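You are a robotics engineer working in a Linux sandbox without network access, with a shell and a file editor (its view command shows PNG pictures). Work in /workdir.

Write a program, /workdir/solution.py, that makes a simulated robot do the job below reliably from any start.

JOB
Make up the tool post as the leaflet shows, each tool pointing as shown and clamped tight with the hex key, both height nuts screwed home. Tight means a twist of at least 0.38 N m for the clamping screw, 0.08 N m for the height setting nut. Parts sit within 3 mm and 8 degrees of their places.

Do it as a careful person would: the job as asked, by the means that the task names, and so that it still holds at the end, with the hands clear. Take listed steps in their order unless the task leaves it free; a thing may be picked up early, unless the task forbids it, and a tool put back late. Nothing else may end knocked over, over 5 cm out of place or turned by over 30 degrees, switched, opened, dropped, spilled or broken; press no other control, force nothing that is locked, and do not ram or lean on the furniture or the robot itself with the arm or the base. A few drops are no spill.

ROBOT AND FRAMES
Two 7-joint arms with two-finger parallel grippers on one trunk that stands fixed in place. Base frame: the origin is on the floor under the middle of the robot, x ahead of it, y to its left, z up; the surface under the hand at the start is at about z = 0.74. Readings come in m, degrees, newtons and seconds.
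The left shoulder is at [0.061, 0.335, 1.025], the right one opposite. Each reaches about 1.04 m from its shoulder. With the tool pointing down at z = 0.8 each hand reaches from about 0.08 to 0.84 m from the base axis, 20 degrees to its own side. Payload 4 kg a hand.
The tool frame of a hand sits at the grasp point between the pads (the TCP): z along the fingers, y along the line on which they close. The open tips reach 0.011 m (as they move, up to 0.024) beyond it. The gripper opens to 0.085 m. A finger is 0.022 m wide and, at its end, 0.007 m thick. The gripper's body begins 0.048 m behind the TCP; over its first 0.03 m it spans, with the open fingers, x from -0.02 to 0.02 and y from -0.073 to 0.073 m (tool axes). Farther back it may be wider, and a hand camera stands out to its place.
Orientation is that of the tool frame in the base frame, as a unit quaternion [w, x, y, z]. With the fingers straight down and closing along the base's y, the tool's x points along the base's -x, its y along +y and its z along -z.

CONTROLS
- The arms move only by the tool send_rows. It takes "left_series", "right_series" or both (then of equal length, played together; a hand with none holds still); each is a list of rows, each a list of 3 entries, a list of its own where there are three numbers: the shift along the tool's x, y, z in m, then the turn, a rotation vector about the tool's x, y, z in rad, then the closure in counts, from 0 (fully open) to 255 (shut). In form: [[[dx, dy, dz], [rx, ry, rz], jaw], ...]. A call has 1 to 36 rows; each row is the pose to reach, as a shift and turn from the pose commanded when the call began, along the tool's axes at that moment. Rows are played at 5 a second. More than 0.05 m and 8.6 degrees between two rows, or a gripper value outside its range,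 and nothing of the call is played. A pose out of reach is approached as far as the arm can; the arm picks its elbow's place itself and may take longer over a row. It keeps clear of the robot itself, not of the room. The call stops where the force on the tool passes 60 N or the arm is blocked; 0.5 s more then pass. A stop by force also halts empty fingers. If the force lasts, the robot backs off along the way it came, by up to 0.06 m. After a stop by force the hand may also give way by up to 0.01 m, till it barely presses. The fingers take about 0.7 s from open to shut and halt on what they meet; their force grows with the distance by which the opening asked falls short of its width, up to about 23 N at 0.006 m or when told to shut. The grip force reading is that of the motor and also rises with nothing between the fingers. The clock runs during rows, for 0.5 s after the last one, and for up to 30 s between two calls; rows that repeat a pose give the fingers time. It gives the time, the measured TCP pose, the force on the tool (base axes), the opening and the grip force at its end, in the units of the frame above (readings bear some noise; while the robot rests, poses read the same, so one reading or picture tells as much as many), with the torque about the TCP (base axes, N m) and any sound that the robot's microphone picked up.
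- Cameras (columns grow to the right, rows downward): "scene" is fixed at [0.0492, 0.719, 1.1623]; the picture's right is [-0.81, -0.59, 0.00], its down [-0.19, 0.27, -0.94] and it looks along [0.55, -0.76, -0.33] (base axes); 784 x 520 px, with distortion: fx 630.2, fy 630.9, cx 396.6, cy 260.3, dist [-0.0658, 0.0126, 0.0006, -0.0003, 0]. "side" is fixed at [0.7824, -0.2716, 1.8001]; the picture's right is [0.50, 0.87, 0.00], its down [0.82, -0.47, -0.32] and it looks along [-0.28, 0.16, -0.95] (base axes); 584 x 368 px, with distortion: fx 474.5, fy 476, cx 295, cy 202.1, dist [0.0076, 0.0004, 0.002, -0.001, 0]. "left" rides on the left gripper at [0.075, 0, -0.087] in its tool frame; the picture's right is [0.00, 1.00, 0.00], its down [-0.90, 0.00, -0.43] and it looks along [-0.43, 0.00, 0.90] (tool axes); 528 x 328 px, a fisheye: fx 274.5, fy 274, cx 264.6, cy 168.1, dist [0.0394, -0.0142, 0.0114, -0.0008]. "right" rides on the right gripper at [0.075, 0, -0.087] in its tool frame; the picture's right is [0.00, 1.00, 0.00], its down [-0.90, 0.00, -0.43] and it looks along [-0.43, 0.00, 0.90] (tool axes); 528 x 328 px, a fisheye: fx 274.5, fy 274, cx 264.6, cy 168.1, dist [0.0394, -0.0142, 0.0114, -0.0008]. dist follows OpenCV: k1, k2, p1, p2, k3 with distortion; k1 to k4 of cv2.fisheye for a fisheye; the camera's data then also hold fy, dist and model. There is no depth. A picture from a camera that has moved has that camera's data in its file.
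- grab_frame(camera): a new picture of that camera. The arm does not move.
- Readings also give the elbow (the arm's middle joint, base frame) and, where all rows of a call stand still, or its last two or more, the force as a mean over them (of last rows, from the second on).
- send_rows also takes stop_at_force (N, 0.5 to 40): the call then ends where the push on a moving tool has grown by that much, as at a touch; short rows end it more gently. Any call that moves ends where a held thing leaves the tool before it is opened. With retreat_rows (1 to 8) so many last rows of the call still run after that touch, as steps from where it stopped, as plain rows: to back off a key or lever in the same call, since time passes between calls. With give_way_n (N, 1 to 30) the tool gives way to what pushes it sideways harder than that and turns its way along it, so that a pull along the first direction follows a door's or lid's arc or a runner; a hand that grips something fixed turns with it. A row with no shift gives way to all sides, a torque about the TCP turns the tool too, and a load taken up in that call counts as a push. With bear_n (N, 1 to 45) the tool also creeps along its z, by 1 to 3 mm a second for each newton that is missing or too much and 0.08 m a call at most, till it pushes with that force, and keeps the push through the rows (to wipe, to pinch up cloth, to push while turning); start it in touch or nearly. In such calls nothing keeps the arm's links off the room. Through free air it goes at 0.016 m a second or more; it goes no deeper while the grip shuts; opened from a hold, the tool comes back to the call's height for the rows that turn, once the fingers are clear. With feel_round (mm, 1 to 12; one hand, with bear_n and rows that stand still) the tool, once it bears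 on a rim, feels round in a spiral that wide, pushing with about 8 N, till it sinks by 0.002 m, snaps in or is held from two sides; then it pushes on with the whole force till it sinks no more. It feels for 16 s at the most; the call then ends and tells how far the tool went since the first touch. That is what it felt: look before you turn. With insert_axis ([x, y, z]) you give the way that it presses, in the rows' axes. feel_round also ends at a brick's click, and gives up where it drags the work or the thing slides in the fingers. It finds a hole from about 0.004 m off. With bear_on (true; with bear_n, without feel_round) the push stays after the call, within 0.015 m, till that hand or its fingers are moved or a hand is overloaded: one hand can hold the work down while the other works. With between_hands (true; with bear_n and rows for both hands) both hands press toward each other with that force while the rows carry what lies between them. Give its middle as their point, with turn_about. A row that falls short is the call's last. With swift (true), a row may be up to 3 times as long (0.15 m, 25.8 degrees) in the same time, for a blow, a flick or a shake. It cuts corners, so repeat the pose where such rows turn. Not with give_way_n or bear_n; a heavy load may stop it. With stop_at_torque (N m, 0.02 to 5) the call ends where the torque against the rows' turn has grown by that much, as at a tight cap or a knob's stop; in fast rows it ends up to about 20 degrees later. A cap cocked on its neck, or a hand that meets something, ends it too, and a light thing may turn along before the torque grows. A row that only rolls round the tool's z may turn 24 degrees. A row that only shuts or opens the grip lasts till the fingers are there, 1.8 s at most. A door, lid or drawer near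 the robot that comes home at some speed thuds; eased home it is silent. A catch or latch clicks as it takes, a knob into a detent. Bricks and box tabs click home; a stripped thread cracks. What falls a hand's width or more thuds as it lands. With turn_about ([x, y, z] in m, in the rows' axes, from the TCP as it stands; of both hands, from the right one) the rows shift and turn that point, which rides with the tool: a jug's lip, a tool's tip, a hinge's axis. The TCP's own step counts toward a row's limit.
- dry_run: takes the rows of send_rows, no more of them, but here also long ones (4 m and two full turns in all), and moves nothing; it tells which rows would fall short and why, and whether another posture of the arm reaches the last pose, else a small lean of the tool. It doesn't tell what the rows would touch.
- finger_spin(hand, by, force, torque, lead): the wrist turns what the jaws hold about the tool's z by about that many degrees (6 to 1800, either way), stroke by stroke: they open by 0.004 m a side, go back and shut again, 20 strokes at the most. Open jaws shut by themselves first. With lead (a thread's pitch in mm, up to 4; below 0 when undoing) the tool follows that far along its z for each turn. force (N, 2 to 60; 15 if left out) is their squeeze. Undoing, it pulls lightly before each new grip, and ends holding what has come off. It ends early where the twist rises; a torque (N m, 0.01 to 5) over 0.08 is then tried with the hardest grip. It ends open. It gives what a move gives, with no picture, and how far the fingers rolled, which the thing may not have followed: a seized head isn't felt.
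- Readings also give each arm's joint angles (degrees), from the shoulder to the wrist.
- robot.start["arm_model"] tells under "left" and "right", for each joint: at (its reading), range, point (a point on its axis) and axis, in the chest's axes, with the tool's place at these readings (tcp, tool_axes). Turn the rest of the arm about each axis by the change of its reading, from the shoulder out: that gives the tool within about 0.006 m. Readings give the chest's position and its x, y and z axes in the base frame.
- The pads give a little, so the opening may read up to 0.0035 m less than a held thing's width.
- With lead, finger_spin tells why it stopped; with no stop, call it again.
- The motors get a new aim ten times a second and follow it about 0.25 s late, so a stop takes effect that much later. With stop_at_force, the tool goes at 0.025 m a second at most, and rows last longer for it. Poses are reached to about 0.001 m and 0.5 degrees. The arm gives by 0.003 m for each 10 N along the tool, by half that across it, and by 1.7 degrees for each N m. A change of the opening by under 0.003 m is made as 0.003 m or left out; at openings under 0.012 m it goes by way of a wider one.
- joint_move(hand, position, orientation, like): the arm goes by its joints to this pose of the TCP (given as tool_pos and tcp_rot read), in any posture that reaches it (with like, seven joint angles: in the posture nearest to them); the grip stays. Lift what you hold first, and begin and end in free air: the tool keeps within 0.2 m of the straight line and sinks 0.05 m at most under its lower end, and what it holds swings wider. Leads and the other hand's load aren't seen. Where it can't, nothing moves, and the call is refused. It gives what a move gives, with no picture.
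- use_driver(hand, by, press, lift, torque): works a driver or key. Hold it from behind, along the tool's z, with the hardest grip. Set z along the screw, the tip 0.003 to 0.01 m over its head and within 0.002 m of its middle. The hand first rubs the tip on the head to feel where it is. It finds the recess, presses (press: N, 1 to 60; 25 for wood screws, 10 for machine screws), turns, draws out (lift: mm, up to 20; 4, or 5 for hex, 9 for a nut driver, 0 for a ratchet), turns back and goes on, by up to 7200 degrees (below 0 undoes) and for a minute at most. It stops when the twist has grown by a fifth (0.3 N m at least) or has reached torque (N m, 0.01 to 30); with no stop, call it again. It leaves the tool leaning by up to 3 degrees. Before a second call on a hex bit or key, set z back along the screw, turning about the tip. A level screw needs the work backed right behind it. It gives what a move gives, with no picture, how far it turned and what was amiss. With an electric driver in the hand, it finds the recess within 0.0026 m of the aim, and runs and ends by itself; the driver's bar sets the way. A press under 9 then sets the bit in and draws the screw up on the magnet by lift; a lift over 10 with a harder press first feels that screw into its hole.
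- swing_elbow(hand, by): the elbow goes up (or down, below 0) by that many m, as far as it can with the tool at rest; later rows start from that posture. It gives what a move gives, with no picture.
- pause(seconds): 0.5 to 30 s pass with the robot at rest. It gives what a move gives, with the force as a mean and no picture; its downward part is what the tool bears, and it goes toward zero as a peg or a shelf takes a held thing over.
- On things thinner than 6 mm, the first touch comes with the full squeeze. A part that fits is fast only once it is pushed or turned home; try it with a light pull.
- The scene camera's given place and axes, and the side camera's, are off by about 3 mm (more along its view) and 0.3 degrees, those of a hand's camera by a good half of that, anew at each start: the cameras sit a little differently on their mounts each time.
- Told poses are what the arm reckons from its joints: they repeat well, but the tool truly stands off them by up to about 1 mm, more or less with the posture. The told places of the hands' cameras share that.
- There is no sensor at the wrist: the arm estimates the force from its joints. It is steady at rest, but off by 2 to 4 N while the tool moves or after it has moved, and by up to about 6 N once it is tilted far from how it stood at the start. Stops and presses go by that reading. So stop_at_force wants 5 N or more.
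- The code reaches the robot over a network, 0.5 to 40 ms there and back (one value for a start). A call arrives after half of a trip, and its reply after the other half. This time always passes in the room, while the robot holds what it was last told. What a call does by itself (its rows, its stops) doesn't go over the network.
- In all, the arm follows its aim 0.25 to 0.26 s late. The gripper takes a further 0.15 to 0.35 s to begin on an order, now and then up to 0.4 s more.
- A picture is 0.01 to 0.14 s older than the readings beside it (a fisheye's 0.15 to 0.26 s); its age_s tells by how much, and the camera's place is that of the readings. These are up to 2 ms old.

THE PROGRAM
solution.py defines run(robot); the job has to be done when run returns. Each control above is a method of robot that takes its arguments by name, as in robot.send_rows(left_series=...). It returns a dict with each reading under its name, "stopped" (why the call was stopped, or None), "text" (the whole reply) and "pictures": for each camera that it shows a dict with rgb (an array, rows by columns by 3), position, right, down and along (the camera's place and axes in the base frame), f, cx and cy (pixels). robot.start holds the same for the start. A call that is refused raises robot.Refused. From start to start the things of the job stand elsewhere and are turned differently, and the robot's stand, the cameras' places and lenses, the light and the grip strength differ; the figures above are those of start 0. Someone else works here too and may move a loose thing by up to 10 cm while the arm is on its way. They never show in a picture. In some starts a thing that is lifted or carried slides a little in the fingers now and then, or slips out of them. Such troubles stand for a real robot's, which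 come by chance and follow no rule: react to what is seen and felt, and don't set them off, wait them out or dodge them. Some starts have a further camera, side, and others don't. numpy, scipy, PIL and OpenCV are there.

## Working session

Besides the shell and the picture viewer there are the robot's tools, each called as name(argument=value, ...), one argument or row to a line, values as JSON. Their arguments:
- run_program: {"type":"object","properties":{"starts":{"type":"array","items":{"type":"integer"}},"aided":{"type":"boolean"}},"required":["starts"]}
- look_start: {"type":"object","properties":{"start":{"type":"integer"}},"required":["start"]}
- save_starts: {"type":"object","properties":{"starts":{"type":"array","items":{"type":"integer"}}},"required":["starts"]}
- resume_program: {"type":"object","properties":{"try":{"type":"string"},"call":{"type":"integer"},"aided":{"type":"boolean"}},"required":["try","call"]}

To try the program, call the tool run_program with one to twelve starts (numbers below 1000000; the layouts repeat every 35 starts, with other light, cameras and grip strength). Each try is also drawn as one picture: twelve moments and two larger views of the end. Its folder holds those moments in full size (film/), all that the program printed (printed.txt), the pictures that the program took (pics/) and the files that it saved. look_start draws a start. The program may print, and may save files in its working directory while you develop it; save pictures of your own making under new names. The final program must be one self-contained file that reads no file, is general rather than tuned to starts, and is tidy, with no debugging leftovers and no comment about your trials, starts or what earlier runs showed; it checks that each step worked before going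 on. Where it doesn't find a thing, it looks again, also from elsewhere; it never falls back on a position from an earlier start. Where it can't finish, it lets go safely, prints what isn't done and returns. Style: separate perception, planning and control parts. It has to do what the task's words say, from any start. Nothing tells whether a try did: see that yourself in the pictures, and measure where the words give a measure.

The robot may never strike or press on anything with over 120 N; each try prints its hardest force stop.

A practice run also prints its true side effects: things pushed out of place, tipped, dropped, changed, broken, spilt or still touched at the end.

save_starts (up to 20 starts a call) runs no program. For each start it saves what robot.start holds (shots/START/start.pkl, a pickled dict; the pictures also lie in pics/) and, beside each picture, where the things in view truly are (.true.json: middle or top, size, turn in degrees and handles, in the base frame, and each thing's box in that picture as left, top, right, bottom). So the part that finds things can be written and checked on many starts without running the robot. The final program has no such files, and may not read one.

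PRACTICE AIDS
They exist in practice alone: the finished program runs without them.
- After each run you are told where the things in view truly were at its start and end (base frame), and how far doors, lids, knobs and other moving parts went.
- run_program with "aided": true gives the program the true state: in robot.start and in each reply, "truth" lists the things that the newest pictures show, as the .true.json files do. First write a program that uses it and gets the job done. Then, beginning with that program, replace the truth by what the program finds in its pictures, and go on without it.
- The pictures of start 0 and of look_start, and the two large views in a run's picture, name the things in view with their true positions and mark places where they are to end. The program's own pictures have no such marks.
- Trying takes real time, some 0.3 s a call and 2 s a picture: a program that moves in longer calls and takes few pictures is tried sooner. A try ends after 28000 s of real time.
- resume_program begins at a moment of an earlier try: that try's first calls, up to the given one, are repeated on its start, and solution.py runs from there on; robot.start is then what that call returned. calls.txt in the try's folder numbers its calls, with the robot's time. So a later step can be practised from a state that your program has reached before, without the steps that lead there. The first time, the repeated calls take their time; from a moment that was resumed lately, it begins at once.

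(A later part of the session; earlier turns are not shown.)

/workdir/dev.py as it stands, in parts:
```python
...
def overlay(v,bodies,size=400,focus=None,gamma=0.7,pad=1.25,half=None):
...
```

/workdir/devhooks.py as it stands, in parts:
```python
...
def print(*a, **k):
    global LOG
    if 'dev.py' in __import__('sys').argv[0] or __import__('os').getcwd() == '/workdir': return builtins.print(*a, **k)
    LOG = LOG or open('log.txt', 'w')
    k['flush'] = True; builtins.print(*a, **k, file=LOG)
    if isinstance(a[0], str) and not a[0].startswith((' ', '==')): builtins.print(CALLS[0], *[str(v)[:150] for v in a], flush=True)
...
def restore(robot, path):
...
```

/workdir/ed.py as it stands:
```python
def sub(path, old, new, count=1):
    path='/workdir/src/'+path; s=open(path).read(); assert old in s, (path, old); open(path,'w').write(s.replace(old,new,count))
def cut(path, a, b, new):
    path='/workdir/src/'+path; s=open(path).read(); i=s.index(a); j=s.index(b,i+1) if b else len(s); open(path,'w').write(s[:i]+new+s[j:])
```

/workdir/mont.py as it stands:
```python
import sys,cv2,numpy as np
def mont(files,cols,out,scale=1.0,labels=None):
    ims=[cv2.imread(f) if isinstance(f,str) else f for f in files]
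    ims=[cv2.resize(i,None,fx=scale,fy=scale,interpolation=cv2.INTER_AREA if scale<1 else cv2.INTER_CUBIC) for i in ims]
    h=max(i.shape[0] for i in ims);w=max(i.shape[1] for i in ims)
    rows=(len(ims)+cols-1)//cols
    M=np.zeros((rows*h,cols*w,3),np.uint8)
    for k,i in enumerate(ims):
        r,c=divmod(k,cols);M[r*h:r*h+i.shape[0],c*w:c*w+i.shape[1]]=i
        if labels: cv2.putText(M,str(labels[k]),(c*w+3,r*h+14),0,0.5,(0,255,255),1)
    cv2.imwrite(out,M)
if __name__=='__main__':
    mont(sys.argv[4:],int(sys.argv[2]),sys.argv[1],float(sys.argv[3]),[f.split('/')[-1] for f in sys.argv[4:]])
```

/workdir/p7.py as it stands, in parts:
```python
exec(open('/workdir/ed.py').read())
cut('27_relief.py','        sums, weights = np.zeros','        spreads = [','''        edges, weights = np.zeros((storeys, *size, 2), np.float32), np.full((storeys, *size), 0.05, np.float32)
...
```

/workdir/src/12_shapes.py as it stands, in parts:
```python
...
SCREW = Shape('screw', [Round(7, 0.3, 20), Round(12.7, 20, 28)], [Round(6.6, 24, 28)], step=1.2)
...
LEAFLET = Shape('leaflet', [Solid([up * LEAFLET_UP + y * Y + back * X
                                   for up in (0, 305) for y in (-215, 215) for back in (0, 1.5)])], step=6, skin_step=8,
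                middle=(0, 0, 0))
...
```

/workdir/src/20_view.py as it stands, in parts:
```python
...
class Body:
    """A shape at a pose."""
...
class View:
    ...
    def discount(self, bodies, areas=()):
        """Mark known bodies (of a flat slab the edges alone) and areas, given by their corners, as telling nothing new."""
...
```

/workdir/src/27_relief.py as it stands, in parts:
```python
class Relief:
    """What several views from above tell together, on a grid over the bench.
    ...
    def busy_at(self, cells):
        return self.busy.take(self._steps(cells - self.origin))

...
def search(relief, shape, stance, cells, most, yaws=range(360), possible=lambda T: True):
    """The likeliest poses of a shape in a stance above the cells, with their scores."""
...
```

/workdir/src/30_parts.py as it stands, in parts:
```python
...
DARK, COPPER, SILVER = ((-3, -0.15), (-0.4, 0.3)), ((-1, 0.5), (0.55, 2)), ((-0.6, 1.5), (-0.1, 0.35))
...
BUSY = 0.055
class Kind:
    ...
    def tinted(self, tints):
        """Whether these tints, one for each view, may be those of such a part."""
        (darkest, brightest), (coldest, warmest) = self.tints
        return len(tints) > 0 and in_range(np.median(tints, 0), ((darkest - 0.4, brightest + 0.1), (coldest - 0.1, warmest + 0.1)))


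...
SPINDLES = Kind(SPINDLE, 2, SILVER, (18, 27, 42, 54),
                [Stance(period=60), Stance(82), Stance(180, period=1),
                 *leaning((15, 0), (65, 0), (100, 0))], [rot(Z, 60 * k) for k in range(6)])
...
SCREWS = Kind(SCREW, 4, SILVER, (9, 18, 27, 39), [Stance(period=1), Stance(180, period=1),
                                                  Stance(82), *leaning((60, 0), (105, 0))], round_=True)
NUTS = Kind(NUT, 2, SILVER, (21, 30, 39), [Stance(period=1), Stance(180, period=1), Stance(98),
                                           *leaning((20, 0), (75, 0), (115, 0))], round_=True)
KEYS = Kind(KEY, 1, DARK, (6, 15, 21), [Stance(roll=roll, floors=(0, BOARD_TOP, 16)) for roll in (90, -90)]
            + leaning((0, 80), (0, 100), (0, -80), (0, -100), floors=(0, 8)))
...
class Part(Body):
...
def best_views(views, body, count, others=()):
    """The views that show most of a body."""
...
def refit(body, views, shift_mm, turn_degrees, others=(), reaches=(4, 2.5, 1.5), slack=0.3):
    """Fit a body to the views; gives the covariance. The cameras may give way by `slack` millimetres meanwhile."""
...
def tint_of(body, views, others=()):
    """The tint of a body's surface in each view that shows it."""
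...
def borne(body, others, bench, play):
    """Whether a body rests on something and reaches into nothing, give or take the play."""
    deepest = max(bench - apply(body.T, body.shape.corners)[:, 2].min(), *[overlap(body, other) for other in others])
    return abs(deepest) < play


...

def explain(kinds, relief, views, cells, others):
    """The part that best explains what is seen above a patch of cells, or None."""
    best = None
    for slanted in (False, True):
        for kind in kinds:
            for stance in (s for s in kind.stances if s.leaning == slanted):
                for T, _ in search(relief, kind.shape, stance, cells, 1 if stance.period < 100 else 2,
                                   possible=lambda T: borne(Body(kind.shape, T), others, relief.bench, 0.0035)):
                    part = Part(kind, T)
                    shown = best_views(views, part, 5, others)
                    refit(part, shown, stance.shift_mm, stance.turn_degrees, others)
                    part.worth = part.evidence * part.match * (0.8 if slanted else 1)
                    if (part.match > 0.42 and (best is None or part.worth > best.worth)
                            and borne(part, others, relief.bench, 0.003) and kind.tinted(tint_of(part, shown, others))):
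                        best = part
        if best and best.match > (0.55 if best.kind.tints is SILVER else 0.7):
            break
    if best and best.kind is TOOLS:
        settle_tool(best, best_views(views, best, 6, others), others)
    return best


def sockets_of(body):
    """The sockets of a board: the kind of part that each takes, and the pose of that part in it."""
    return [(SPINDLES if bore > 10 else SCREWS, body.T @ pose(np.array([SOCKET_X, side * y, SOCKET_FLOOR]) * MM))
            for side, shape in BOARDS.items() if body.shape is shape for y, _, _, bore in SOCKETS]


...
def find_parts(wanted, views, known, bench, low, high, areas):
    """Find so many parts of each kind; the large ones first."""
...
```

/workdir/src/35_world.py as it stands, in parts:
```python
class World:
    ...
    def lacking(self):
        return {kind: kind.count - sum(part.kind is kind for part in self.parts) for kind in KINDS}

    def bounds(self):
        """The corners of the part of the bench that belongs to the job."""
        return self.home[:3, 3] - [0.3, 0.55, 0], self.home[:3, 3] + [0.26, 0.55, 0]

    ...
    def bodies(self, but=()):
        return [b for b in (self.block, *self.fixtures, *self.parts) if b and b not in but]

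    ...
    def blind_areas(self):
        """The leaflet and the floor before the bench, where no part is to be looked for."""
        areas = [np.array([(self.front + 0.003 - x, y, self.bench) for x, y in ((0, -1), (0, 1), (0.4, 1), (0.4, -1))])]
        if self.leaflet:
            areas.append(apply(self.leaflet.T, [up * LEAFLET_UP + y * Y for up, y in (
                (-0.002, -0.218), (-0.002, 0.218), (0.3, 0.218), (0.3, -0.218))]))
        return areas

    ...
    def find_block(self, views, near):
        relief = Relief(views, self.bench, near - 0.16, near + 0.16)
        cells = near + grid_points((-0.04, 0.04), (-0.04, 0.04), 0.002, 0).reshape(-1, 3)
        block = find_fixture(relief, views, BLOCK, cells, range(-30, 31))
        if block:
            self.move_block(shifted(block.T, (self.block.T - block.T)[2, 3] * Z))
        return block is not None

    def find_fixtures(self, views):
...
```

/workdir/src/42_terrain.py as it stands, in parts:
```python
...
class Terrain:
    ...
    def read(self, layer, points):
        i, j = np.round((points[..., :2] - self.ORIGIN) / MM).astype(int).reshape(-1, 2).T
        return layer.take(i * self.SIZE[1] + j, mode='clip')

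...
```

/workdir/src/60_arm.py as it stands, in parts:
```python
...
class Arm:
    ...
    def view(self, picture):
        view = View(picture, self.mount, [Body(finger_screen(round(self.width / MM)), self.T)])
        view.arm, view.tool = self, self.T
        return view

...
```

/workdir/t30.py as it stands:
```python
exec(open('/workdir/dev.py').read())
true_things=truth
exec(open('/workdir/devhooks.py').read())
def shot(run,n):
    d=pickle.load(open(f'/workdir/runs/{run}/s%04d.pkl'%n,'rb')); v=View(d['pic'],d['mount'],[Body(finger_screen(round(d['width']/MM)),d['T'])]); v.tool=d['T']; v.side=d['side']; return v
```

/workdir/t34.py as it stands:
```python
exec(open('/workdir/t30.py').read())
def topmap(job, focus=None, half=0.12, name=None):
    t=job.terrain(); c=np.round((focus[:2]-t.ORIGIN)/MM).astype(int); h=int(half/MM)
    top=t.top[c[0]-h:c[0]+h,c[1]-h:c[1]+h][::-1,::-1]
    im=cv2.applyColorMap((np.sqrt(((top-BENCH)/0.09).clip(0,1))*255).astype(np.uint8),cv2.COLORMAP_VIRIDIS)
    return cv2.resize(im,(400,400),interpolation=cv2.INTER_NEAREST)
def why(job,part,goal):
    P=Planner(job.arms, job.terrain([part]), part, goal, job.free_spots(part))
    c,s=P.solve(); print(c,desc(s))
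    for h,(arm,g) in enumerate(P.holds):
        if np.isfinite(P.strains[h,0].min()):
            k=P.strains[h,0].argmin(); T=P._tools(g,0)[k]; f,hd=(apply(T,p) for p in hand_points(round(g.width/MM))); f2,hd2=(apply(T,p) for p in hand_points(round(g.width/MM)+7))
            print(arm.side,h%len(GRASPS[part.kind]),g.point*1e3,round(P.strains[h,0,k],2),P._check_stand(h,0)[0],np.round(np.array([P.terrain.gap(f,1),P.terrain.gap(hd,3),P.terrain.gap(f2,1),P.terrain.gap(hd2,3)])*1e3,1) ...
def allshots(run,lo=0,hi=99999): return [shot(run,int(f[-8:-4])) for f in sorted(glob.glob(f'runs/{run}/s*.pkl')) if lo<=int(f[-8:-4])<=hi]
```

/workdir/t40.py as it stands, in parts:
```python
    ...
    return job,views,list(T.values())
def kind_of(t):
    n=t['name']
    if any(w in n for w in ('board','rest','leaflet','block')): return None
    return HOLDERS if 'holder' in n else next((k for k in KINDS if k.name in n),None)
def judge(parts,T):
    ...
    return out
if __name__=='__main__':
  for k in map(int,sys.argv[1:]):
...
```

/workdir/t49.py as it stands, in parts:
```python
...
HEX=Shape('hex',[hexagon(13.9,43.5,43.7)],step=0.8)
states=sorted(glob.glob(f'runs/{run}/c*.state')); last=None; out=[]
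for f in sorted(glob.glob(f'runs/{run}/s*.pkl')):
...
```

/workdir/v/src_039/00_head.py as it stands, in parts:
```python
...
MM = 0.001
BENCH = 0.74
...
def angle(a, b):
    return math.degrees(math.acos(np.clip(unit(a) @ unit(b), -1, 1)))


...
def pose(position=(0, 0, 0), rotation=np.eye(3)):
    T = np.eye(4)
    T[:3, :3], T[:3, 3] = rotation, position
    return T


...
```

```bash
cd /workdir; cat src/27_relief.py; ls runs/046_start6/s*.pkl | sed 's/.*s0*//;s/.pkl//' | tr '\n' ' '
```

```text
class Relief:
    """What several views from above tell together, on a grid over the bench.

    `edges` holds for each storey the level edges on which the views agree (directions as double angles), `tint` their
    mean tint, and `busy` how much they disagree at the height of the bench and the boards: there something stands.
    """

    CELL, STOREY, SPAN = 1.25 * MM, 3 * MM, 260

    def __init__(self, views, bench, low, high, storeys=29):
        self.bench, self.origin = bench, np.array([low[0], low[1], bench])
        size = np.ceil((np.array(high[:2]) - low[:2]) / self.CELL).astype(int)
        edges, weights = np.zeros((storeys, *size, 2), np.float32), np.full((storeys, *size), 0.05, np.float32)
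        self.tint = np.zeros((storeys, *(size + 1) // 2, 2), np.float32)    # on every other cell
        moments = {floor: np.zeros((*size, 4), np.float32) for floor in (0, round(BOARD_TOP * MM / self.STOREY))}
        for view in (v for v in views if v.eye[2] > bench + 0.13):
            lines, tint, weight, detail = self._from_above(view)
            for storey in range(storeys):
                self._add(edges[storey], lines, view, storey)
                self._add(self.tint[storey], tint, view, storey, 2)
                self._add(weights[storey], weight, view, storey)
            for storey, total in moments.items():
                self._add(total, detail, view, storey)
        edges /= weights[..., None]
        self.tint /= weights[:, ::2, ::2, None]
        del weights
        self.edges = edges.view(np.complex64)[..., 0]
        self.soft = np.empty_like(self.edges)
        for storey, layer in enumerate(edges):
            self.soft[storey] = cv2.GaussianBlur(layer, (0, 0), 1.0).view(np.complex64)[..., 0]
        spreads = [cv2.blur((second - first ** 2 / (w + 1e-6)) / (w - ww / (w + 1e-6) + 0.05), (9, 9))
                   for w, first, second, ww in (np.moveaxis(m, -1, 0) for m in moments.values())]
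        self.busy = np.sqrt(np.minimum(*spreads).clip(0))

    def _add(self, total, sheet, view, storey, stride=1):
        scale = (view.eye[2] - self.bench - storey * self.STOREY) / self.SPAN / self.CELL / stride
        offset = (view.eye - self.origin)[:2] / self.CELL / stride - scale * self.SPAN
        (x0, y0), (x1, y1) = np.clip([offset, offset + 2 * scale * self.SPAN], 0, total.shape[:2]).astype(int)
        if x1 > x0 and y1 > y0:
            matrix = np.array([[scale, 0, offset[1] - y0], [0, scale, offset[0] - x0]])
            total[x0:x1, y0:y1] += cv2.warpAffine(sheet, matrix, (y1 - y0, x1 - x0))

    def _from_above(self, view):
        """The picture as if taken straight down, as weighted edges, weighted tint, the weight, and fine detail."""
        rays = grid_points(*[(-self.SPAN, self.SPAN + 1)] * 2, 1, -self.SPAN) / self.SPAN
        points = view.eye + rays * (view.eye[2] - self.bench)
        pixels, some = view.project(points), points[5::10, 5::10]
        covered = view.hidden(some.reshape(-1, 3)).reshape(some.shape[:2]).astype(np.uint8)
        free = view.contains(pixels) & (cv2.resize(cv2.dilate(covered, np.ones((3, 3))), pixels.shape[:2]) == 0)
        flat, tint = view.sample(view.smooth, pixels), view.sample(view.tint, pixels)
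        fresh = free * view.sample(view.fresh, pixels)
        gx, gy = (cv2.Sobel(flat, cv2.CV_32F, *order, scale=0.25) for order in ((0, 1), (1, 0)))
        double = -((gx + 1j * gy) ** 2).sum(2) / (flat.mean(2) + 20)
        peak = cv2.dilate(abs(double), np.ones((5, 5)))
        double *= fresh * abs(double) / (peak + 1e-6) / (peak + 8 * view.faint ** 2)
        steep = (-unit(rays)[..., 2] ** 3).astype(np.float32)
        weight = free * steep ** 2
        lines = cv2.GaussianBlur(np.dstack([double.real, double.imag]) * weight[..., None], (0, 0), 0.8)
        shades = cv2.GaussianBlur(tint * weight[..., None], (0, 0), 1.3)
        fresh = cv2.erode(fresh, np.ones((3, 3)))
        fine, broad = (cv2.GaussianBlur(tint[..., 0] * fresh, (0, 0), s) / (cv2.GaussianBlur(fresh, (0, 0), s) + 1e-4)
                       for s in (1.0, 4.5))
        detail, w = fine - broad, fresh * steep
        return lines, shades, weight, np.dstack([w, w * detail, w * detail ** 2, w * w])

    def cells(self, heights, tints, busy, reach=7):
        """Points of the bench above which there is such a tint at one of the heights, and something stands near."""
        fits = np.any([in_range(self.tint[round(h * MM / self.STOREY)], tints) for h in heights], 0)
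        index = 2 * np.argwhere(fits & (cv2.dilate(self.busy, np.ones((reach, reach))) > busy)[::2, ::2])
        return self.origin + np.c_[index * self.CELL, np.zeros(len(index))]

    def busy_at(self, cells):
        return self.busy.take(self._steps(cells - self.origin))

    def front_edge(self, before):
        """The x of the bench's front edge: the longest line across the grid before that x."""
        lines = self.edges[0, :round((before - self.origin[0]) / self.CELL)].real.mean(1)
        return self.origin[0] + self.CELL * np.argmin(lines)

    def _steps(self, points):
        _, nx, ny = self.edges.shape
        return np.round(points / [self.CELL, self.CELL, self.STOREY]).astype(int) @ [ny, 1, nx * ny]

    def scan(self, sketch, T, cells):
        """The score of a sketch, at the pose T moved to each of the cells."""
        points, directions = sketch.at(T)
        index = self._steps(cells - self.origin)[:, None] + self._steps(points)
        return (self.soft.take(index, mode='clip') @ directions).real

    def climb(self, sketch, T, shift_mm, turn_degrees):
        """The best pose near T, by an ever narrower random search, and its score."""
        random = np.random.default_rng(0)
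        for width in np.geomspace(1, 0.15, 6):
            draws = random.normal(size=(160, 6)) * width * np.r_[np.array(shift_mm) * MM, np.radians(turn_degrees)]
            draws[0] = 0
            middle = apply(T, sketch.middle)
            poses = np.tile(T, (len(draws), 1, 1))
            poses[:, :3, :3] = Rotation.from_rotvec(draws[:, 3:]).as_matrix() @ T[:3, :3]
            poses[:, :3, 3] = middle + draws[:, :3] - poses[:, :3, :3] @ sketch.middle
            points, directions = sketch.at(poses)
            points[..., 2] = points[..., 2].clip(self.bench)
            field = self.soft if width > 0.4 else self.edges
            scores = (field.take(self._steps(points - self.origin), mode='clip') * directions).sum(1).real
            T = poses[scores.argmax()]
        return T, scores.max()


def in_range(tint, tints):
    (darkest, brightest), (coldest, warmest) = tints
    return (darkest < tint[..., 0]) & (tint[..., 0] < brightest) & (coldest < tint[..., 1]) & (tint[..., 1] < warmest)


class Sketch:
    """The level edges of a shape as they are seen from above, in one of the ways it can lie."""

    def __init__(self, shape, rotation, most=90, below=np.inf):
        eyes = [(Z + lean * level(a)) @ rotation + shape.middle for a, lean in ((0, 0), *((a, 0.3) for a in (45, 135, 225, 315)))]
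        walls = []
        for solid in (s for s in shape.solids if isinstance(s, Round)):
            outline = solid.outline(eyes[0], shape.step)
            inward = (solid.middle - outline) * [1, 1, 0]
            walls += [outline, outline + 0.6 * inward + 0.92 * solid.radius * unit(rotation[2] * [1, 1, 0])]    # the gleam
        points = np.vstack([shape.edge_points, *walls])
        tangents = np.vstack([shape.edge_tangents, np.tile(Z, (len(points) - len(shape.edge_points), 1))])
        weights = np.mean([~shape.hides(points, eye) for eye in eyes], 0) * (1 - (tangents @ rotation[2]) ** 2)
        keep = np.flatnonzero((weights > 0.25) & (points @ rotation[2] < below))
        keep = keep[np.linspace(0, len(keep) - 1, min(most, len(keep))).astype(int)]
        self.points, self.tangents, self.weights = points[keep], tangents[keep], weights[keep] / weights[keep].sum()
        self.middle = shape.middle

    def at(self, T):
        back = np.swapaxes(T[..., :3, :3], -1, -2)
        tangents = self.tangents @ back
        doubles = np.exp(-2j * np.arctan2(tangents[..., 1], tangents[..., 0])) * self.weights
        return self.points @ back + T[..., None, :3, 3], doubles.astype(np.complex64)


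def resting(shape, rotation, floor):
    """The pose of a shape so turned, with its middle over the origin and its lowest corner at the floor."""
    return pose(np.r_[-(rotation @ shape.middle)[:2], floor - (shape.corners @ rotation[2]).min()], rotation)


class Stance:
    """A way to lie, up to the yaw: flat on one of some floors, or leaning at about such a slant."""

    def __init__(self, pitch=0, roll=0, period=360, floors=(0, BOARD_TOP), leaning=False):
        self.rotation, self.period = rot(Y, pitch) @ rot(X, roll), period
        self.floors, self.leaning = np.array(floors) * MM, leaning
        self.shift_mm, self.turn_degrees = ((2, 2, 2), (6, 6, 4)) if leaning else ((2, 2, 0.4), (0.5, 0.5, 4))


@functools.cache
def sketch_of(shape, stance):
    return Sketch(shape, stance.rotation, below=0.08 if shape is LEAFLET else np.inf)


def search(relief, shape, stance, cells, most, yaws=range(360), possible=lambda T: True):
    """The likeliest poses of a shape in a stance above the cells, with their scores."""
    sketch = sketch_of(shape, stance)
    size = np.linalg.norm((sketch.points - shape.middle) @ stance.rotation[:2].T, axis=1).max()
    yaws = yaws[:stance.period:max(1, round(math.degrees(3.5 * MM / size)))]
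    found = []
    for floor in stance.floors:
        poses = [resting(shape, rot(Z, yaw) @ stance.rotation, floor) for yaw in yaws]
        scores = np.array([relief.scan(sketch, T, cells) for T in poses])
        for _ in range(most):
            i, k = np.unravel_index(scores.argmax(), scores.shape)
            if scores[i, k] > 0.015:
                T, score = relief.climb(sketch, shifted(poses[i], cells[k]), stance.shift_mm, stance.turn_degrees)
                found += [(T, score)] * bool(possible(T))
            scores[np.ix_(abs(wrap(np.array(yaws) - yaws[i])) < 40, np.linalg.norm(cells - cells[k], axis=1) < 0.006)] = 0
    return sorted(found, key=lambda item: -item[1])[:most]
470 477 485 490 495 500 505 510 515 522 529 536 543 558 565 572 580 585 590 595 600 605 614 619 624 629 634 639 644 649 658 663 668 673 678 683 688 693 698 705 712 719 726 743 773 778 783 788 795 800 805 810 819 824 829 834 839 844 849 854 863 868 873 878 883 888 893 898 907 912 917 922 929 934 939 944 954 961 969 974 979 984 989 994 999 1004 1009 1014 1019 1026 1031 1036 1045 1050 1055 1060 1065 1070 1075 1080 1087 1094 1101 
```

```bash
cd /workdir; cat > t51.py <<'E'
exec(open('/workdir/t34.py').read())
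run='046_start6'
def diag(state,lo,hi,true,pics=False):
    job=restore(None,state); w=job.world; views=allshots(run,lo,hi)
    w.parts=[p for p in w.parts if p.kind is not SCREWS or p.seat]
    true=np.array(true); known=w.bodies()
    for v in views: v.discount(known,w.blind_areas())
    relief=Relief(views,BENCH,true-0.06,true+0.06,20)
    kinds=[SCREWS]
    cells=relief.cells(sorted(SCREWS.heights),SILVER,BUSY,7); near=cells[np.linalg.norm((cells-true)[:,:2],axis=1)<0.02]
    print(lo,hi,true,'cells',len(cells),'near',len(near),'busy',relief.busy_at(near).max() if len(near) else 0)
    ims=[]
    for st in SCREWS.stances[:3] if len(near) else ():
        for T,score in search(relief,SCREW,st,near,1 if st.period<100 else 2,possible=lambda T: borne(Body(SCREW,T),known,BENCH,0.0035)):
            p=Part(SCREWS,T); shown=best_views(views,p,5,known); refit(p,shown,st.shift_mm,st.turn_degrees,known)
            print('   tilt',round(angle(p.T[:3,2],Z)),'score %.3f'%score,'off',np.round((p.middle-true)/MM,1),'match %.2f'%p.match,'ev %.0f'%p.evidence,'borne',borne(p,known,BENCH,0.003),'tinted',SCREWS.tinted(tint_of(p,shown,known)),np.median(tint_of(p,shown,known),0),'views',len(shown))
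            if st is SCREWS.stances[2] and not ims: ims=[overlay(v,[p],260,half=30) for v in shown]
    return ims+[np.zeros((260,260,3),np.uint8)]*(6-len(ims))
rows=[diag('046_start6/c0478',479,510,[0.71,-0.218,0.754]),diag('046_start6/c0573',574,605,[0.714,-0.2155,0.754]),diag('046_start6/c0768',769,854,[0.64,0.339,0.745]),diag('046_start6/c0768',855,944,[0.64,0.339,0.745]),diag('046_start6/c0768',769,854,[0.71,-0.218,0.754])]
cv2.imwrite('v/a.png',np.vstack([np.hstack(r[:6]) for r in rows]))
E
python3 t51.py
```

```text
479 510 [ 0.71 -0.22  0.75] cells 74 near 74 busy 0.24126458
   tilt 1 score 0.045 off [2.3 4.2 8.6] match 0.25 ev -5 borne True tinted True [-0.25  0.33] views 5
   tilt 180 score 0.076 off [ -1.1 -10.    9.3] match 0.24 ev -7 borne True tinted True [-0.    0.24] views 5
   tilt 81 score 0.133 off [10.3  1.9  0.4] match 0.18 ev -16 borne True tinted False [0.04 0.46] views 5
   tilt 82 score 0.126 off [ 7.4 -6.9  0.9] match 0.23 ev -9 borne True tinted False [-0.05  0.46] views 5
574 605 [ 0.71 -0.22  0.75] cells 164 near 68 busy 0.26282814
   tilt 1 score 0.069 off [  3.4 -12.9   8.1] match 0.25 ev -5 borne True tinted True [-0.16  0.42] views 5
   tilt 179 score 0.079 off [  5.6 -13.2   9. ] match 0.27 ev -4 borne True tinted True [-0.14  0.44] views 5
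   tilt 83 score 0.148 off [ 4.9 -1.   0.6] match 0.42 ev 17 borne True tinted True [-0.11  0.38] views 5
   tilt 81 score 0.140 off [12.4 -0.9 -0.1] match 0.27 ev -4 borne True tinted True [0.19 0.44] views 5
769 854 [0.64 0.34 0.74] cells 169 near 145 busy 0.1717785
   tilt 1 score 0.067 off [-2.2 -4.2  9.6] match 0.20 ev -13 borne True tinted True [-0.05  0.01] views 4
   tilt 178 score 0.094 off [-2.5  5.2  9.4] match 0.31 ev 1 borne True tinted True [-0.09  0.  ] views 4
   tilt 82 score 0.133 off [5.8 1.6 0.6] match 0.34 ev 4 borne True tinted True [-0.18 -0.  ] views 5
   tilt 82 score 0.128 off [5.5 4.7 0.2] match 0.27 ev -3 borne True tinted True [-0.17 -0.01] views 4
855 944 [0.64 0.34 0.74] cells 222 near 143 busy 0.18677525
   tilt 1 score 0.066 off [-6.3 -5.5  8.3] match 0.18 ev -13 borne True tinted True [-0.12 -0.  ] views 4
   tilt 180 score 0.090 off [-2.6 -7.4  8.1] match 0.22 ev -9 borne True tinted True [-0.15  0.  ] views 5
   tilt 82 score 0.161 off [0.6 1.9 0.2] match 0.47 ev 22 borne True tinted True [-0.11  0.01] views 5
   tilt 82 score 0.131 off [ 6.3 -0.5 -0.9] match 0.37 ev 9 borne True tinted True [-0.26 -0.  ] views 5
769 854 [ 0.71 -0.22  0.75] cells 207 near 6 busy 0.038456634
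   tilt 3 score 0.064 off [-14.7   2.2   9.3] match 0.15 ev -19 borne True tinted True [0.19 0.41] views 4
   tilt 82 score 0.143 off [-19.1   5.9  -1.2] match 0.22 ev -10 borne True tinted True [0.13 0.39] views 5
   tilt 84 score 0.128 off [-16.2   4.7  -0.3] match 0.18 ev -15 borne True tinted True [0.18 0.41] views 5
```

View /workdir/v/a.png

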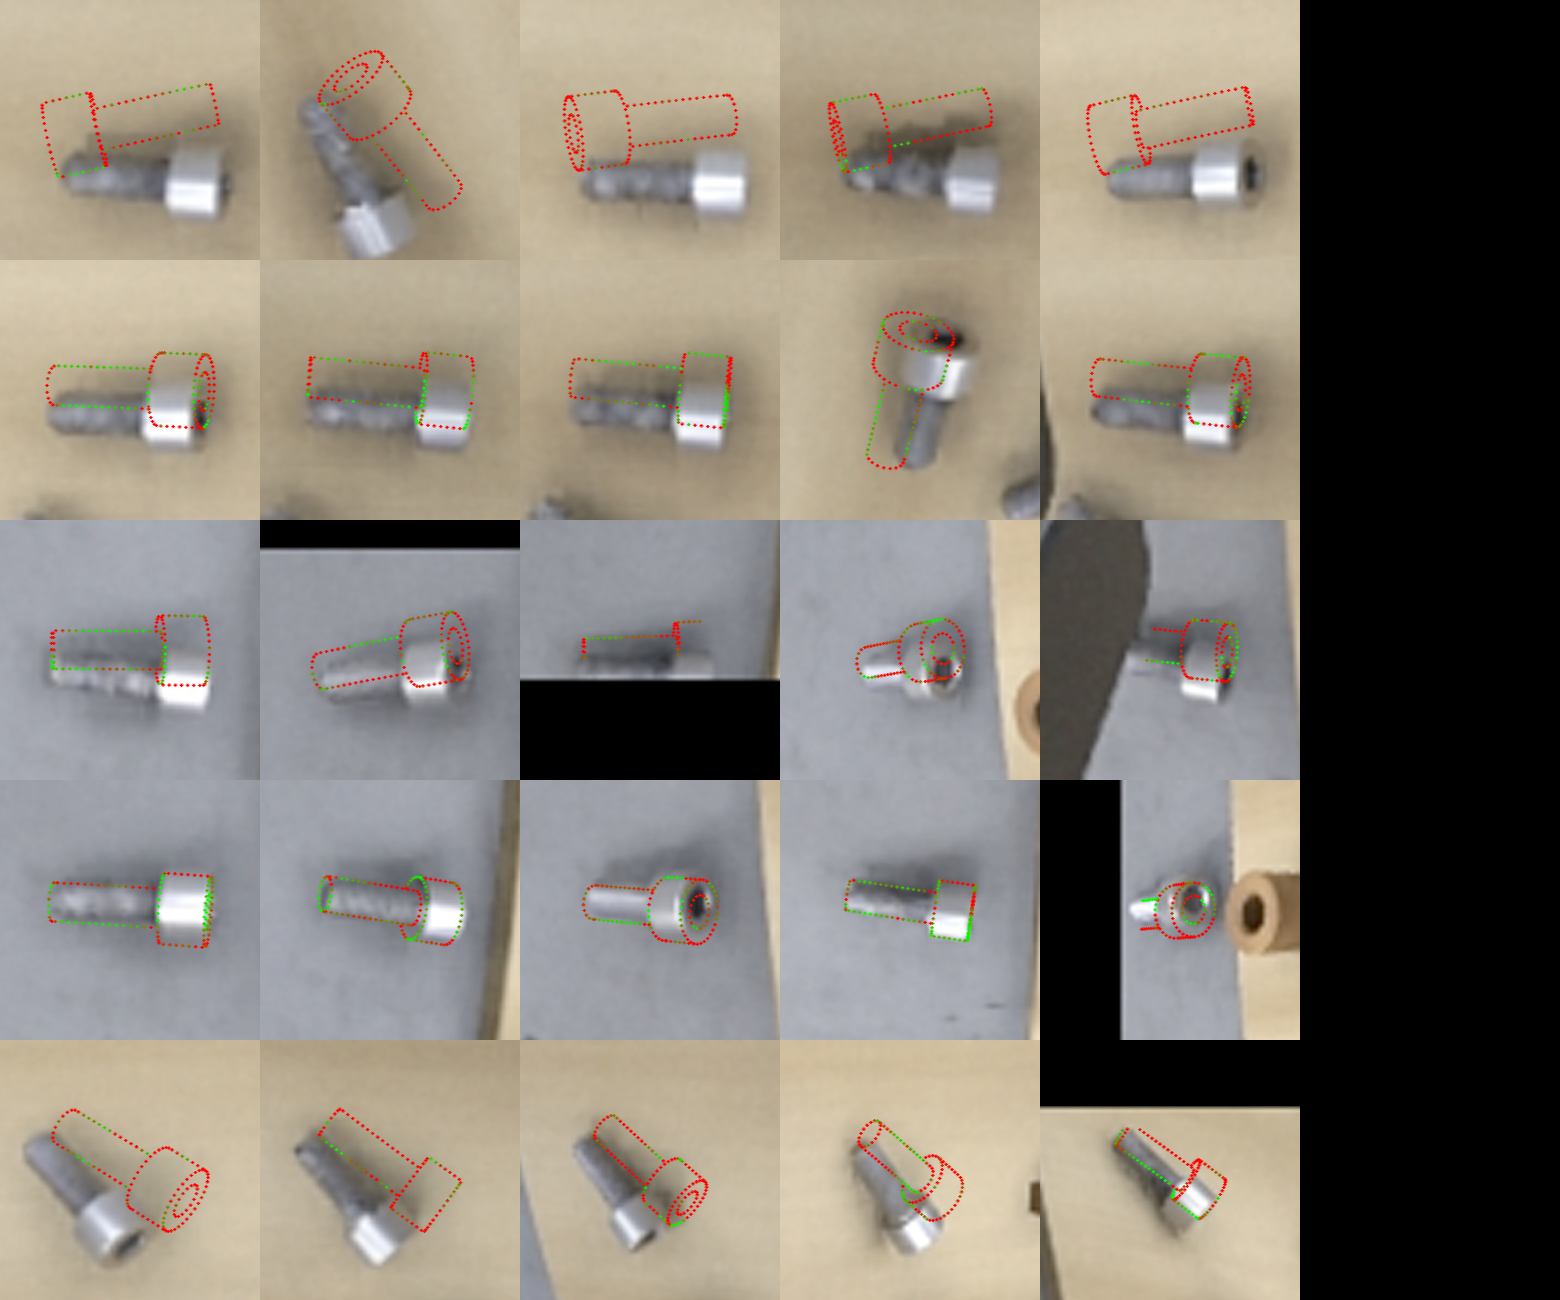

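```bash
cd /workdir; sed -n 28,45p dev.py; ls -d runs/03[5-9]_* runs/04[01]_* | tr '\n' ' '; nproc; free -g | head -2; sed -n 179,237p src/20_view.py
```

```text
def truth(i):
    T={}
    for f in glob.glob(f'/workdir/shots/{i%35}/pics/*.true.json'):
        for t in json.load(open(f))['things']: T[(t['name'],tuple(t['centre']))]=t
    return list(T.values())
runs/035_start0 runs/036_start0 runs/037_start0 runs/038_start0 runs/039_start1 runs/039_start10 runs/039_start11 runs/039_start12 runs/039_start2 runs/039_start3 runs/039_start4 runs/039_start5 runs/039_start6 runs/039_start7 runs/039_start8 runs/039_start9 runs/040_start35 runs/040_start36 runs/040_start37 runs/040_start38 runs/040_start45 runs/040_start51 runs/041_start1 runs/041_start2 runs/041_start3 runs/041_start4 runs/041_start5 runs/041_start6 runs/041_start7 2
               total        used        free      shared  buff/cache   available
Mem:               3           0           3           0           0           3

    def motion(self, where=None):
        where = self.where if where is None else where
        return where @ self.local @ inverse(where)

    def slopes(self, trace, where):
        arm = trace.points - apply(where, self.value[:3])
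        return np.c_[trace.slopes @ where[:3, :3], np.cross(arm, trace.slopes) @ where[:3, :3]]


class Link:
    """A body seen in a view, with the freedoms that move the body and those that move the camera on its mount."""

    def __init__(self, body, view, body_moves=(), camera_moves=(), others=()):
        self.body, self.view, self.others = body, view, others
        self.body_moves, self.camera_moves = body_moves, camera_moves
        self.body_start, self.view_start = body.T, view.T

    def update(self):
        self.body.T, self.view.T = self.body_start, self.view_start
        for freedom in self.body_moves:
            self.body.T = freedom.motion() @ self.body.T
        for freedom in self.camera_moves:
            self.view.T = freedom.motion(self.frame_of(freedom)) @ self.view.T

    def frame_of(self, freedom):
        return self.view_start if freedom.where is None else freedom.where


EDGE_NOISE = 0.6    # pixels


def adjust(links, reaches=(5, 3, 2, 1.5)):
    """Move bodies and cameras until the edges of the shapes lie on those in the pictures. Gives the covariance."""
    freedoms = list({id(f): f for link in links for f in [*link.body_moves, *link.camera_moves]}.values())
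    column = {id(f): slice(6 * i, 6 * i + 6) for i, f in enumerate(freedoms)}
    spread = np.concatenate([f.spread for f in freedoms])
    for reach in reaches:
        traces, rows = [], []
        for link in links:
            trace = Trace(link.body, link.view, reach, link.others)
            J = np.zeros((len(trace.points), len(spread)))
            for f in link.body_moves:
                J[:, column[id(f)]] += f.slopes(trace, f.where)
            for f in link.camera_moves:
                J[:, column[id(f)]] -= f.slopes(trace, link.frame_of(f))
            traces.append(trace)
            rows.append(J * spread)
        start = np.concatenate([f.value for f in freedoms]) / spread
        step = np.zeros(len(spread))
        for sigma in np.geomspace(reach * 0.6, max(reach * 0.3, 0.6), 5):
            H, g = np.eye(len(spread)), -start
            for trace, J in zip(traces, rows):
                target, weight = trace.pull(J @ step, sigma)
                weighted = J.T * weight / max(sigma, EDGE_NOISE) ** 2
                H, g = H + weighted @ J, g + weighted @ target
            step = np.linalg.solve(H, g)
        for f in freedoms:
            f.value = f.value + (step * spread)[column[id(f)]]
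```

```bash
cd /workdir; cat > t52.py <<'E'
# dataset of small parts that do not stand in sockets: builds cached cases
exec(open('/workdir/t34.py').read())
def survey_case(run):
    k=int(run.split('start')[1])
    if os.path.exists(f'runs/{run}/end.state'): job=restore(None,run+'/end'); ns=job.numbers
    else:
        sts=sorted(glob.glob(f'runs/{run}/c*.state')); sts=[s for s in sts if int(s[-10:-6])>0]
        if not sts: return None
        job=restore(None,sts[0][5:-6]); ns=[int(f[-8:-4]) for f in sorted(glob.glob(f'runs/{run}/s*.pkl')) if int(f[-8:-4])<=int(sts[0][-10:-6])]
        ns=ns[:8]+ns[12:20]
    views=[]
    for n in ns:
        v=shot(run,n); v.arm=job.arms[v.side=='right']; v.T=v.told@v.arm.mount; views.append(v)
    return job,views,true_things(k)
def cases(runs):
    for run in runs:
        try: c=survey_case(run)
        except Exception as e: print(run,'skip',repr(e)[:80]); continue
        if not c: continue
        job,views,T=c; w=job.world
        if w.home is None: continue
        for t in T:
            kind=next((k for k in (SCREWS,SPINDLES,NUTS) if k.name in t['name']),None)
            if kind and t['tilt']>5: yield run,w,views,kind,np.array(t['centre']),t['tilt']
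    for state,lo,hi,true in (('046_start6/c0478',479,510,[0.71,-0.218,0.754]),('046_start6/c0573',574,605,[0.714,-0.2155,0.754]),('046_start6/c0768',769,854,[0.64,0.339,0.745]),('046_start6/c0768',855,944,[0.64,0.339,0.745])):
        if runs[0].endswith('1'): yield state,restore(None,state).world,allshots('046_start6',lo,hi),SCREWS,np.array(true),81
RUNS=[f[5:] for f in sorted(glob.glob('runs/039_start*'))+sorted(glob.glob('runs/04[01]_start*'))]
if __name__=='__main__':
    if len(sys.argv)>3: exec(open(sys.argv[3]).read())
    for run,w,views,kind,true,tilt in cases(RUNS[int(sys.argv[1])::int(sys.argv[2])]):
        known=[b for b in w.bodies() if not(getattr(b,'kind',None) in(SCREWS,SPINDLES,NUTS) and np.linalg.norm((b.middle-true)[:2])<0.014)]
        for v in views: v.discount(known,w.blind_areas())
        t=time.process_time(); relief=Relief(views,BENCH,true-0.05,true+0.05,20)
        cells=relief.cells(sorted(kind.heights),SILVER,BUSY,7); near=cells[np.linalg.norm((cells-true)[:,:2],axis=1)<0.02]
        t=time.process_time(); p=explain([kind],relief,views,near,known) if len(near) else None
        d=(p.middle-true)/MM if p else None
        print('ok ' if p and np.linalg.norm(d)<3.5 and abs(angle(p.T[:3,2],Z)-tilt)<10 else 'BAD' if p else '---',run,kind.name,true,tilt,len(near),*((np.round(d,1),round(angle(p.T[:3,2],Z)),round(p.match,2)) if p else ()),'t%.1f'%(time.process_time()-t),flush=True)
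E
cat > p2.sh <<'E'
#!/bin/bash
cd /workdir; export OMP_NUM_THREADS=1 OPENBLAS_NUM_THREADS=1; s=$1; shift
for i in 0 1; do python3 $s $i 2 "$@" > v/o$i.txt 2>&1 & done; wait; cat v/o[01].txt
E
chmod +x p2.sh; time ./p2.sh t52.py > v/base.txt; cut -c1-3 v/base.txt | sort | uniq -c; grep -v '^ok' v/base.txt
```

```text
     11 ---
      2 BAD
     44 ok 
--- 039_start6 screw [ 0.67 -0.24  0.75] 81 97 t0.4
--- 039_start6 screw [ 0.59 -0.37  0.74] 80 120 t0.4
--- 039_start6 screw [0.64 0.34 0.74] 80 145 t0.5
--- 040_start35 screw [ 0.59 -0.31  0.75] 80 96 t0.3
--- 041_start3 screw [ 0.6  -0.12  0.75] 81 72 t0.5
BAD 041_start3 screw [0.63 0.44 0.74] 80 104 [ 4.9 -0.3  2.5] 85 0.44 t0.5
--- 046_start6/c0478 screw [ 0.71 -0.22  0.75] 81 74 t0.3
BAD 046_start6/c0573 screw [ 0.71 -0.22  0.75] 81 68 [ 4.9 -1.   0.7] 83 0.43 t0.3
--- 046_start6/c0768 screw [0.64 0.34 0.74] 81 146 t0.4
--- 039_start3 screw [ 0.6  -0.12  0.75] 81 72 t0.4
--- 039_start3 screw [0.63 0.44 0.74] 80 126 t0.5
--- 040_start38 screw [ 0.6  -0.12  0.75] 81 87 t0.3
--- 041_start6 screw [0.64 0.34 0.74] 80 154 t0.4
real	1m18.370s
user	2m8.373s
sys	0m1.495s
```

```bash
cd /workdir; cat > v/va.py <<'E'
src=open('/workdir/src/27_relief.py').read()
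i=src.index('def search'); exec(src[i:].replace('< 0.006','< 0.0035'))
src=open('/workdir/src/30_parts.py').read()
exec(src[src.index('def explain'):src.index('def sockets_of')].replace('1 if stance.period < 100 else 2','1 if stance.period < 100 else 2 if slanted else 7'))
E
cat > v/vb.py <<'E'
src=open('/workdir/src/27_relief.py').read()
exec(src[:src.index('def in_range')].replace("lines = cv2.GaussianBlur(np.dstack([double.real, double.imag]) * weight[..., None], (0, 0), 0.8)","lines = np.dstack([double.real, double.imag]) * weight[..., None]\n        lines = cv2.GaussianBlur(lines, (0, 0), 0.8) - 0.7 * cv2.GaussianBlur(lines, (0, 0), 3)"))
E
cat > v/vc.py <<'E'
src=open('/workdir/src/27_relief.py').read()
exec(src[:src.index('def in_range')].replace("8 * view.faint ** 2","40 * view.faint ** 2"))
E
for v in a b c; do ./p2.sh t52.py v/v$v.py > v/r$v.txt; cut -c1-3 v/r$v.txt | sort | uniq -c | tr '\n' ' '; echo; grep -v '^ok' v/r$v.txt; done
```

```text
      6 ---       1 BAD      50 ok  
--- 039_start6 screw [0.64 0.34 0.74] 80 145 t0.7
--- 040_start35 screw [ 0.59 -0.31  0.75] 80 96 t0.5
--- 041_start3 screw [ 0.6  -0.12  0.75] 81 72 t0.6
--- 046_start6/c0478 screw [ 0.71 -0.22  0.75] 81 74 t0.6
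BAD 046_start6/c0573 screw [ 0.71 -0.22  0.75] 81 68 [ 4.9 -1.   0.7] 83 0.43 t0.6
--- 039_start3 screw [0.63 0.44 0.74] 80 126 t0.7
--- 041_start6 screw [0.64 0.34 0.74] 80 154 t0.7
      1 ---       1 BAD      55 ok  
BAD 039_start6 screw [0.64 0.34 0.74] 80 145 [1.7 3.5 2.1] 95 0.49 t0.5
--- 040_start35 screw [ 0.59 -0.31  0.75] 80 96 t0.3
      1 ---       2 BAD      54 ok  
BAD 039_start6 screw [0.64 0.34 0.74] 80 145 [1.7 3.5 2.2] 95 0.5 t0.4
BAD 046_start6/c0573 screw [ 0.71 -0.22  0.75] 81 68 [ 4.9 -1.1  0.5] 82 0.42 t0.3
--- 041_start6 screw [0.64 0.34 0.74] 80 154 t0.4
```

```bash
cd /workdir; cat v/va.py v/vb.py | sed 's/else 7/else 5/' > v/vd.py; (cat v/va.py | sed 's/else 7/else 5/'; cat v/vb.py | sed 's/, 3)"))/, 3)").replace("8 * view.faint","20 * view.faint"))/') > v/ve.py;  (cat v/va.py | sed 's/else 7/else 5/'; cat v/vb.py | sed 's/0.7 \*/1.0 */') > v/vf.py
for v in d e f; do ./p2.sh t52.py v/v$v.py > v/r$v.txt; cut -c1-3 v/r$v.txt | sort | uniq -c | tr '\n' ' '; echo; grep -v '^ok' v/r$v.txt; done; awk '{print $(NF-1)}' v/re.txt | sort | tr '\n' ' '
```

```text
      1 ---       1 BAD      55 ok  
BAD 039_start6 screw [0.64 0.34 0.74] 80 145 [1.7 3.5 2.1] 95 0.49 t0.6
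--- 040_start35 screw [ 0.59 -0.31  0.75] 80 96 t0.4
      1 BAD      56 ok  
BAD 039_start6 screw [0.64 0.34 0.74] 80 145 [1.7 3.5 2.1] 95 0.49 t0.7
     57 ok  
0.45 0.46 0.47 0.47 0.48 0.49 0.49 0.49 0.49 0.5 0.5 0.5 0.5 0.51 0.52 0.52 0.52 0.52 0.53 0.53 0.53 0.53 0.53 0.55 0.55 0.55 0.55 0.56 0.56 0.57 0.57 0.57 0.57 0.57 0.57 0.57 0.57 0.57 0.58 0.59 0.59 0.59 0.59 0.6 0.6 0.6 0.6 0.61 0.61 0.61 0.61 0.61 0.61 0.61 0.64 0.66 0.67 
```

```bash
cd /workdir; cat > t53.py <<'E'
__name__='x'
exec(open('/workdir/t52.py').read())
s=open('/workdir/t40.py').read(); exec(s[s.index('def kind_of'):s.index("if __name__")])
if len(sys.argv)>3: exec(open(sys.argv[3]).read())
for run in RUNS[int(sys.argv[1])::int(sys.argv[2])]:
    try: c=survey_case(run)
    except Exception as e: continue
    if not c or c[0].world.home is None: continue
    job,views,T=c; w=job.world; t=time.process_time(); B=w.block.T; w.parts=[]; w.fixtures=[]; old=w.front; w.leaflet=Body(LEAFLET,pose(B[:3,3]+0.1*X))
    ok=w.find_block(views,B[:3,3]+[0.01,0.008,0]); db=np.linalg.norm((w.block.T-B)[:3,3])/MM
    w.find_fixtures(views); w.parts=w.find_parts(w.lacking(),views,*w.bounds())
    print(run,'block',ok,round(db,1),'fix',len(w.fixtures),w.leaflet is not None,'front',round((w.front-old)/MM),'t',round(time.process_time()-t),judge(w.parts,T),flush=True)
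E
./p2.sh t53.py | sort > v/s0.txt; cut -c1-260 v/s0.txt
```

```text
Still running in the background as job /tmp/bash_jobs.1000/d735510b127d (pid 14258).
```

```bash
cd /workdir; ./p2.sh t53.py v/vf.py | sort > v/s1.txt; cut -c1-260 v/s1.txt
```

```text
039_start11 block True 0.4 fix 3 True front 0 t 60 ['off key [-6.4 -0.6  0.3] tilt 90/0 m0.71']
039_start2 block True 0.2 fix 3 True front 0 t 43 []
039_start3 block True 0.9 fix 3 True front 0 t 45 ['GHOST key [0.45 0.05 0.76] m0.78']
039_start6 block True 0.8 fix 3 True front 0 t 39 ['off key [ 1.  -3.8  0.1] tilt 90/0 m0.78']
040_start35 block True 0.3 fix 3 True front 1 t 35 ['off key [-3.6 -0.6 -0.7] tilt 89/0 m0.78']
040_start36 block True 1.1 fix 3 True front -1 t 37 ['off key [-11.3   0.1   0.5] tilt 90/0 m0.83']
040_start37 block True 0.1 fix 3 True front 0 t 45 ['off tool [ 1.7 -3.3  0.4] tilt 1/0 m0.81']
040_start38 block True 1.3 fix 3 True front 0 t 39 ['GHOST key [0.44 0.05 0.76] m0.75']
040_start45 block True 0.4 fix 3 True front 0 t 39 ['off key [-0.  -4.7  0.2] tilt 89/0 m0.73']
040_start51 block True 0.4 fix 3 True front 0 t 34 ['off holder [-1.  -2.9 -3.3] tilt 18/19 m0.71']
041_start1 block True 0.4 fix 3 True front 0 t 39 ['off key [-11.7   0.9  -0.2] tilt 89/0 m0.78']
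041_start2 block True 0.3 fix 3 True front 0 t 43 []
041_start3 block True 0.5 fix 3 True front 0 t 43 ['GHOST key [0.44 0.05 0.76] m0.78']
041_start4 block True 0.4 fix 3 True front 0 t 38 ['off holder [ 1.3  0.4 -5.6] tilt 11/12 m0.72']
041_start5 block True 0.4 fix 3 True front 0 t 36 ['off tool [ 2.2  2.9 -1.2] tilt 7/7 m0.74', 'GHOST key [0.4  0.03 0.76] m0.77']
041_start6 block True 0.6 fix 3 True front 1 t 44 ['off key [ 0.7 -3.5  0.5] tilt 89/0 m0.78']
041_start7 block True 0.6 fix 3 True front 0 t 49 ['off holder [-3.4 -0.1 -2.3] tilt 20/21 m0.71', 'GHOST key [ 0.44 -0.14  0.76] m0.69']
041_start7 block True 0.6 fix 3 True front 0 t 66 ['off holder [-3.4 -0.1 -2.4] tilt 20/21 m0.71', 'GHOST key [ 0.44 -0.14  0.76] m0.69']
m0.52', 'GHOST key [0.4  0.03 0.76] m0.77']
```

```bash
cd /workdir; python3 - <<'E'
exec(open('/workdir/ed.py').read())
sub('27_relief.py',"        lines = cv2.GaussianBlur(np.dstack([double.real, double.imag]) * weight[..., None], (0, 0), 0.8)\n",
"        lines = np.dstack([double.real, double.imag]) * weight[..., None]\n        lines = cv2.GaussianBlur(lines, (0, 0), 0.8) - cv2.GaussianBlur(lines, (0, 0), 3)    # soft shadows drop out\n")
sub('27_relief.py',"< 0.006)] = 0","< 0.0035)] = 0")
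sub('30_parts.py',"                for T, _ in search(relief, kind.shape, stance, cells, 1 if stance.period < 100 else 2,\n",
"                most = 1 if stance.period < 100 else 4 if kind.tints is SILVER and not slanted else 2\n                for T, _ in search(relief, kind.shape, stance, cells, most,\n")
E
sed -i 's/^RUNS=.*/RUNS=["039_start11","039_start2","039_start3","039_start6","040_start35","040_start36","040_start38","040_start45","040_start51","041_start1","041_start3","041_start4","041_start5","041_start6","041_start7","041_start2"]/' t52.py
timeout 570 ./p2.sh t53.py | sort > v/s1.txt; cut -c1-260 v/s1.txt
```

```text
039_start11 block True 0.4 fix 3 True front 0 t 43 ['off key [-7.5 -7.5 -0.3] tilt 89/0 m0.62']
039_start2 block True 0.2 fix 3 True front 0 t 38 []
039_start3 block True 0.9 fix 3 True front 0 t 32 ['GHOST key [0.45 0.05 0.76] m0.78']
039_start6 block True 0.8 fix 3 True front 0 t 39 ['off key [ 1.  -3.8  0.2] tilt 89/0 m0.78']
040_start35 block True 0.3 fix 3 True front 1 t 29 ['off key [-3.6 -0.6 -0.7] tilt 89/0 m0.78']
040_start36 block True 1.1 fix 3 True front -1 t 30 ['off key [-11.3   0.1   0.5] tilt 90/0 m0.83']
040_start38 block True 1.3 fix 3 True front 0 t 33 ['GHOST key [0.44 0.05 0.76] m0.75']
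040_start45 block True 0.4 fix 3 True front 0 t 30 ['off key [ 0.  -4.7  0.4] tilt 89/0 m0.73']
040_start51 block True 0.4 fix 3 True front 0 t 31 ['off holder [-1.  -2.9 -3.3] tilt 18/19 m0.71']
041_start1 block True 0.4 fix 3 True front 0 t 32 ['off key [-11.7   0.9  -0.2] tilt 89/0 m0.78']
041_start2 block True 0.3 fix 3 True front 0 t 45 []
041_start3 block True 0.5 fix 3 True front 0 t 36 ['GHOST key [0.44 0.05 0.76] m0.78']
041_start4 block True 0.4 fix 3 True front 0 t 33 ['off holder [ 1.3  0.4 -5.6] tilt 11/12 m0.72']
041_start5 block True 0.4 fix 3 True front 0 t 37 ['off tool [ 2.2  2.9 -1.2] tilt 7/7 m0.74', 'GHOST key [0.4  0.03 0.76] m0.77']
041_start6 block True 0.6 fix 3 True front 1 t 42 ['off key [ 0.8 -3.5  0.5] tilt 89/0 m0.78']
041_start7 block True 0.6 fix 3 True front 0 t 49 ['off holder [-3.4 -0.1 -2.3] tilt 20/21 m0.71', 'GHOST key [ 0.44 -0.14  0.76] m0.69']
```

```bash
cd /workdir; cat > t54.py <<'E'
__name__='x'
exec(open('/workdir/t52.py').read())
job,views,T=survey_case('039_start11'); w=job.world
old=[p for p in w.parts if p.kind is KEYS][0]; w.parts.remove(old)
new=w.find_parts({KEYS:1},views,old.middle-0.1,old.middle+0.1)[0]
vs=best_views(views,old,4)
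cv2.imwrite('v/a.png',np.vstack([np.hstack([overlay(v,[p],380,focus=old) for v in vs]) for p in (old,new)])); print(old.match,new.match)
E
python3 t54.py
```

```text
0.7106635849909201 0.7158490724381397
```

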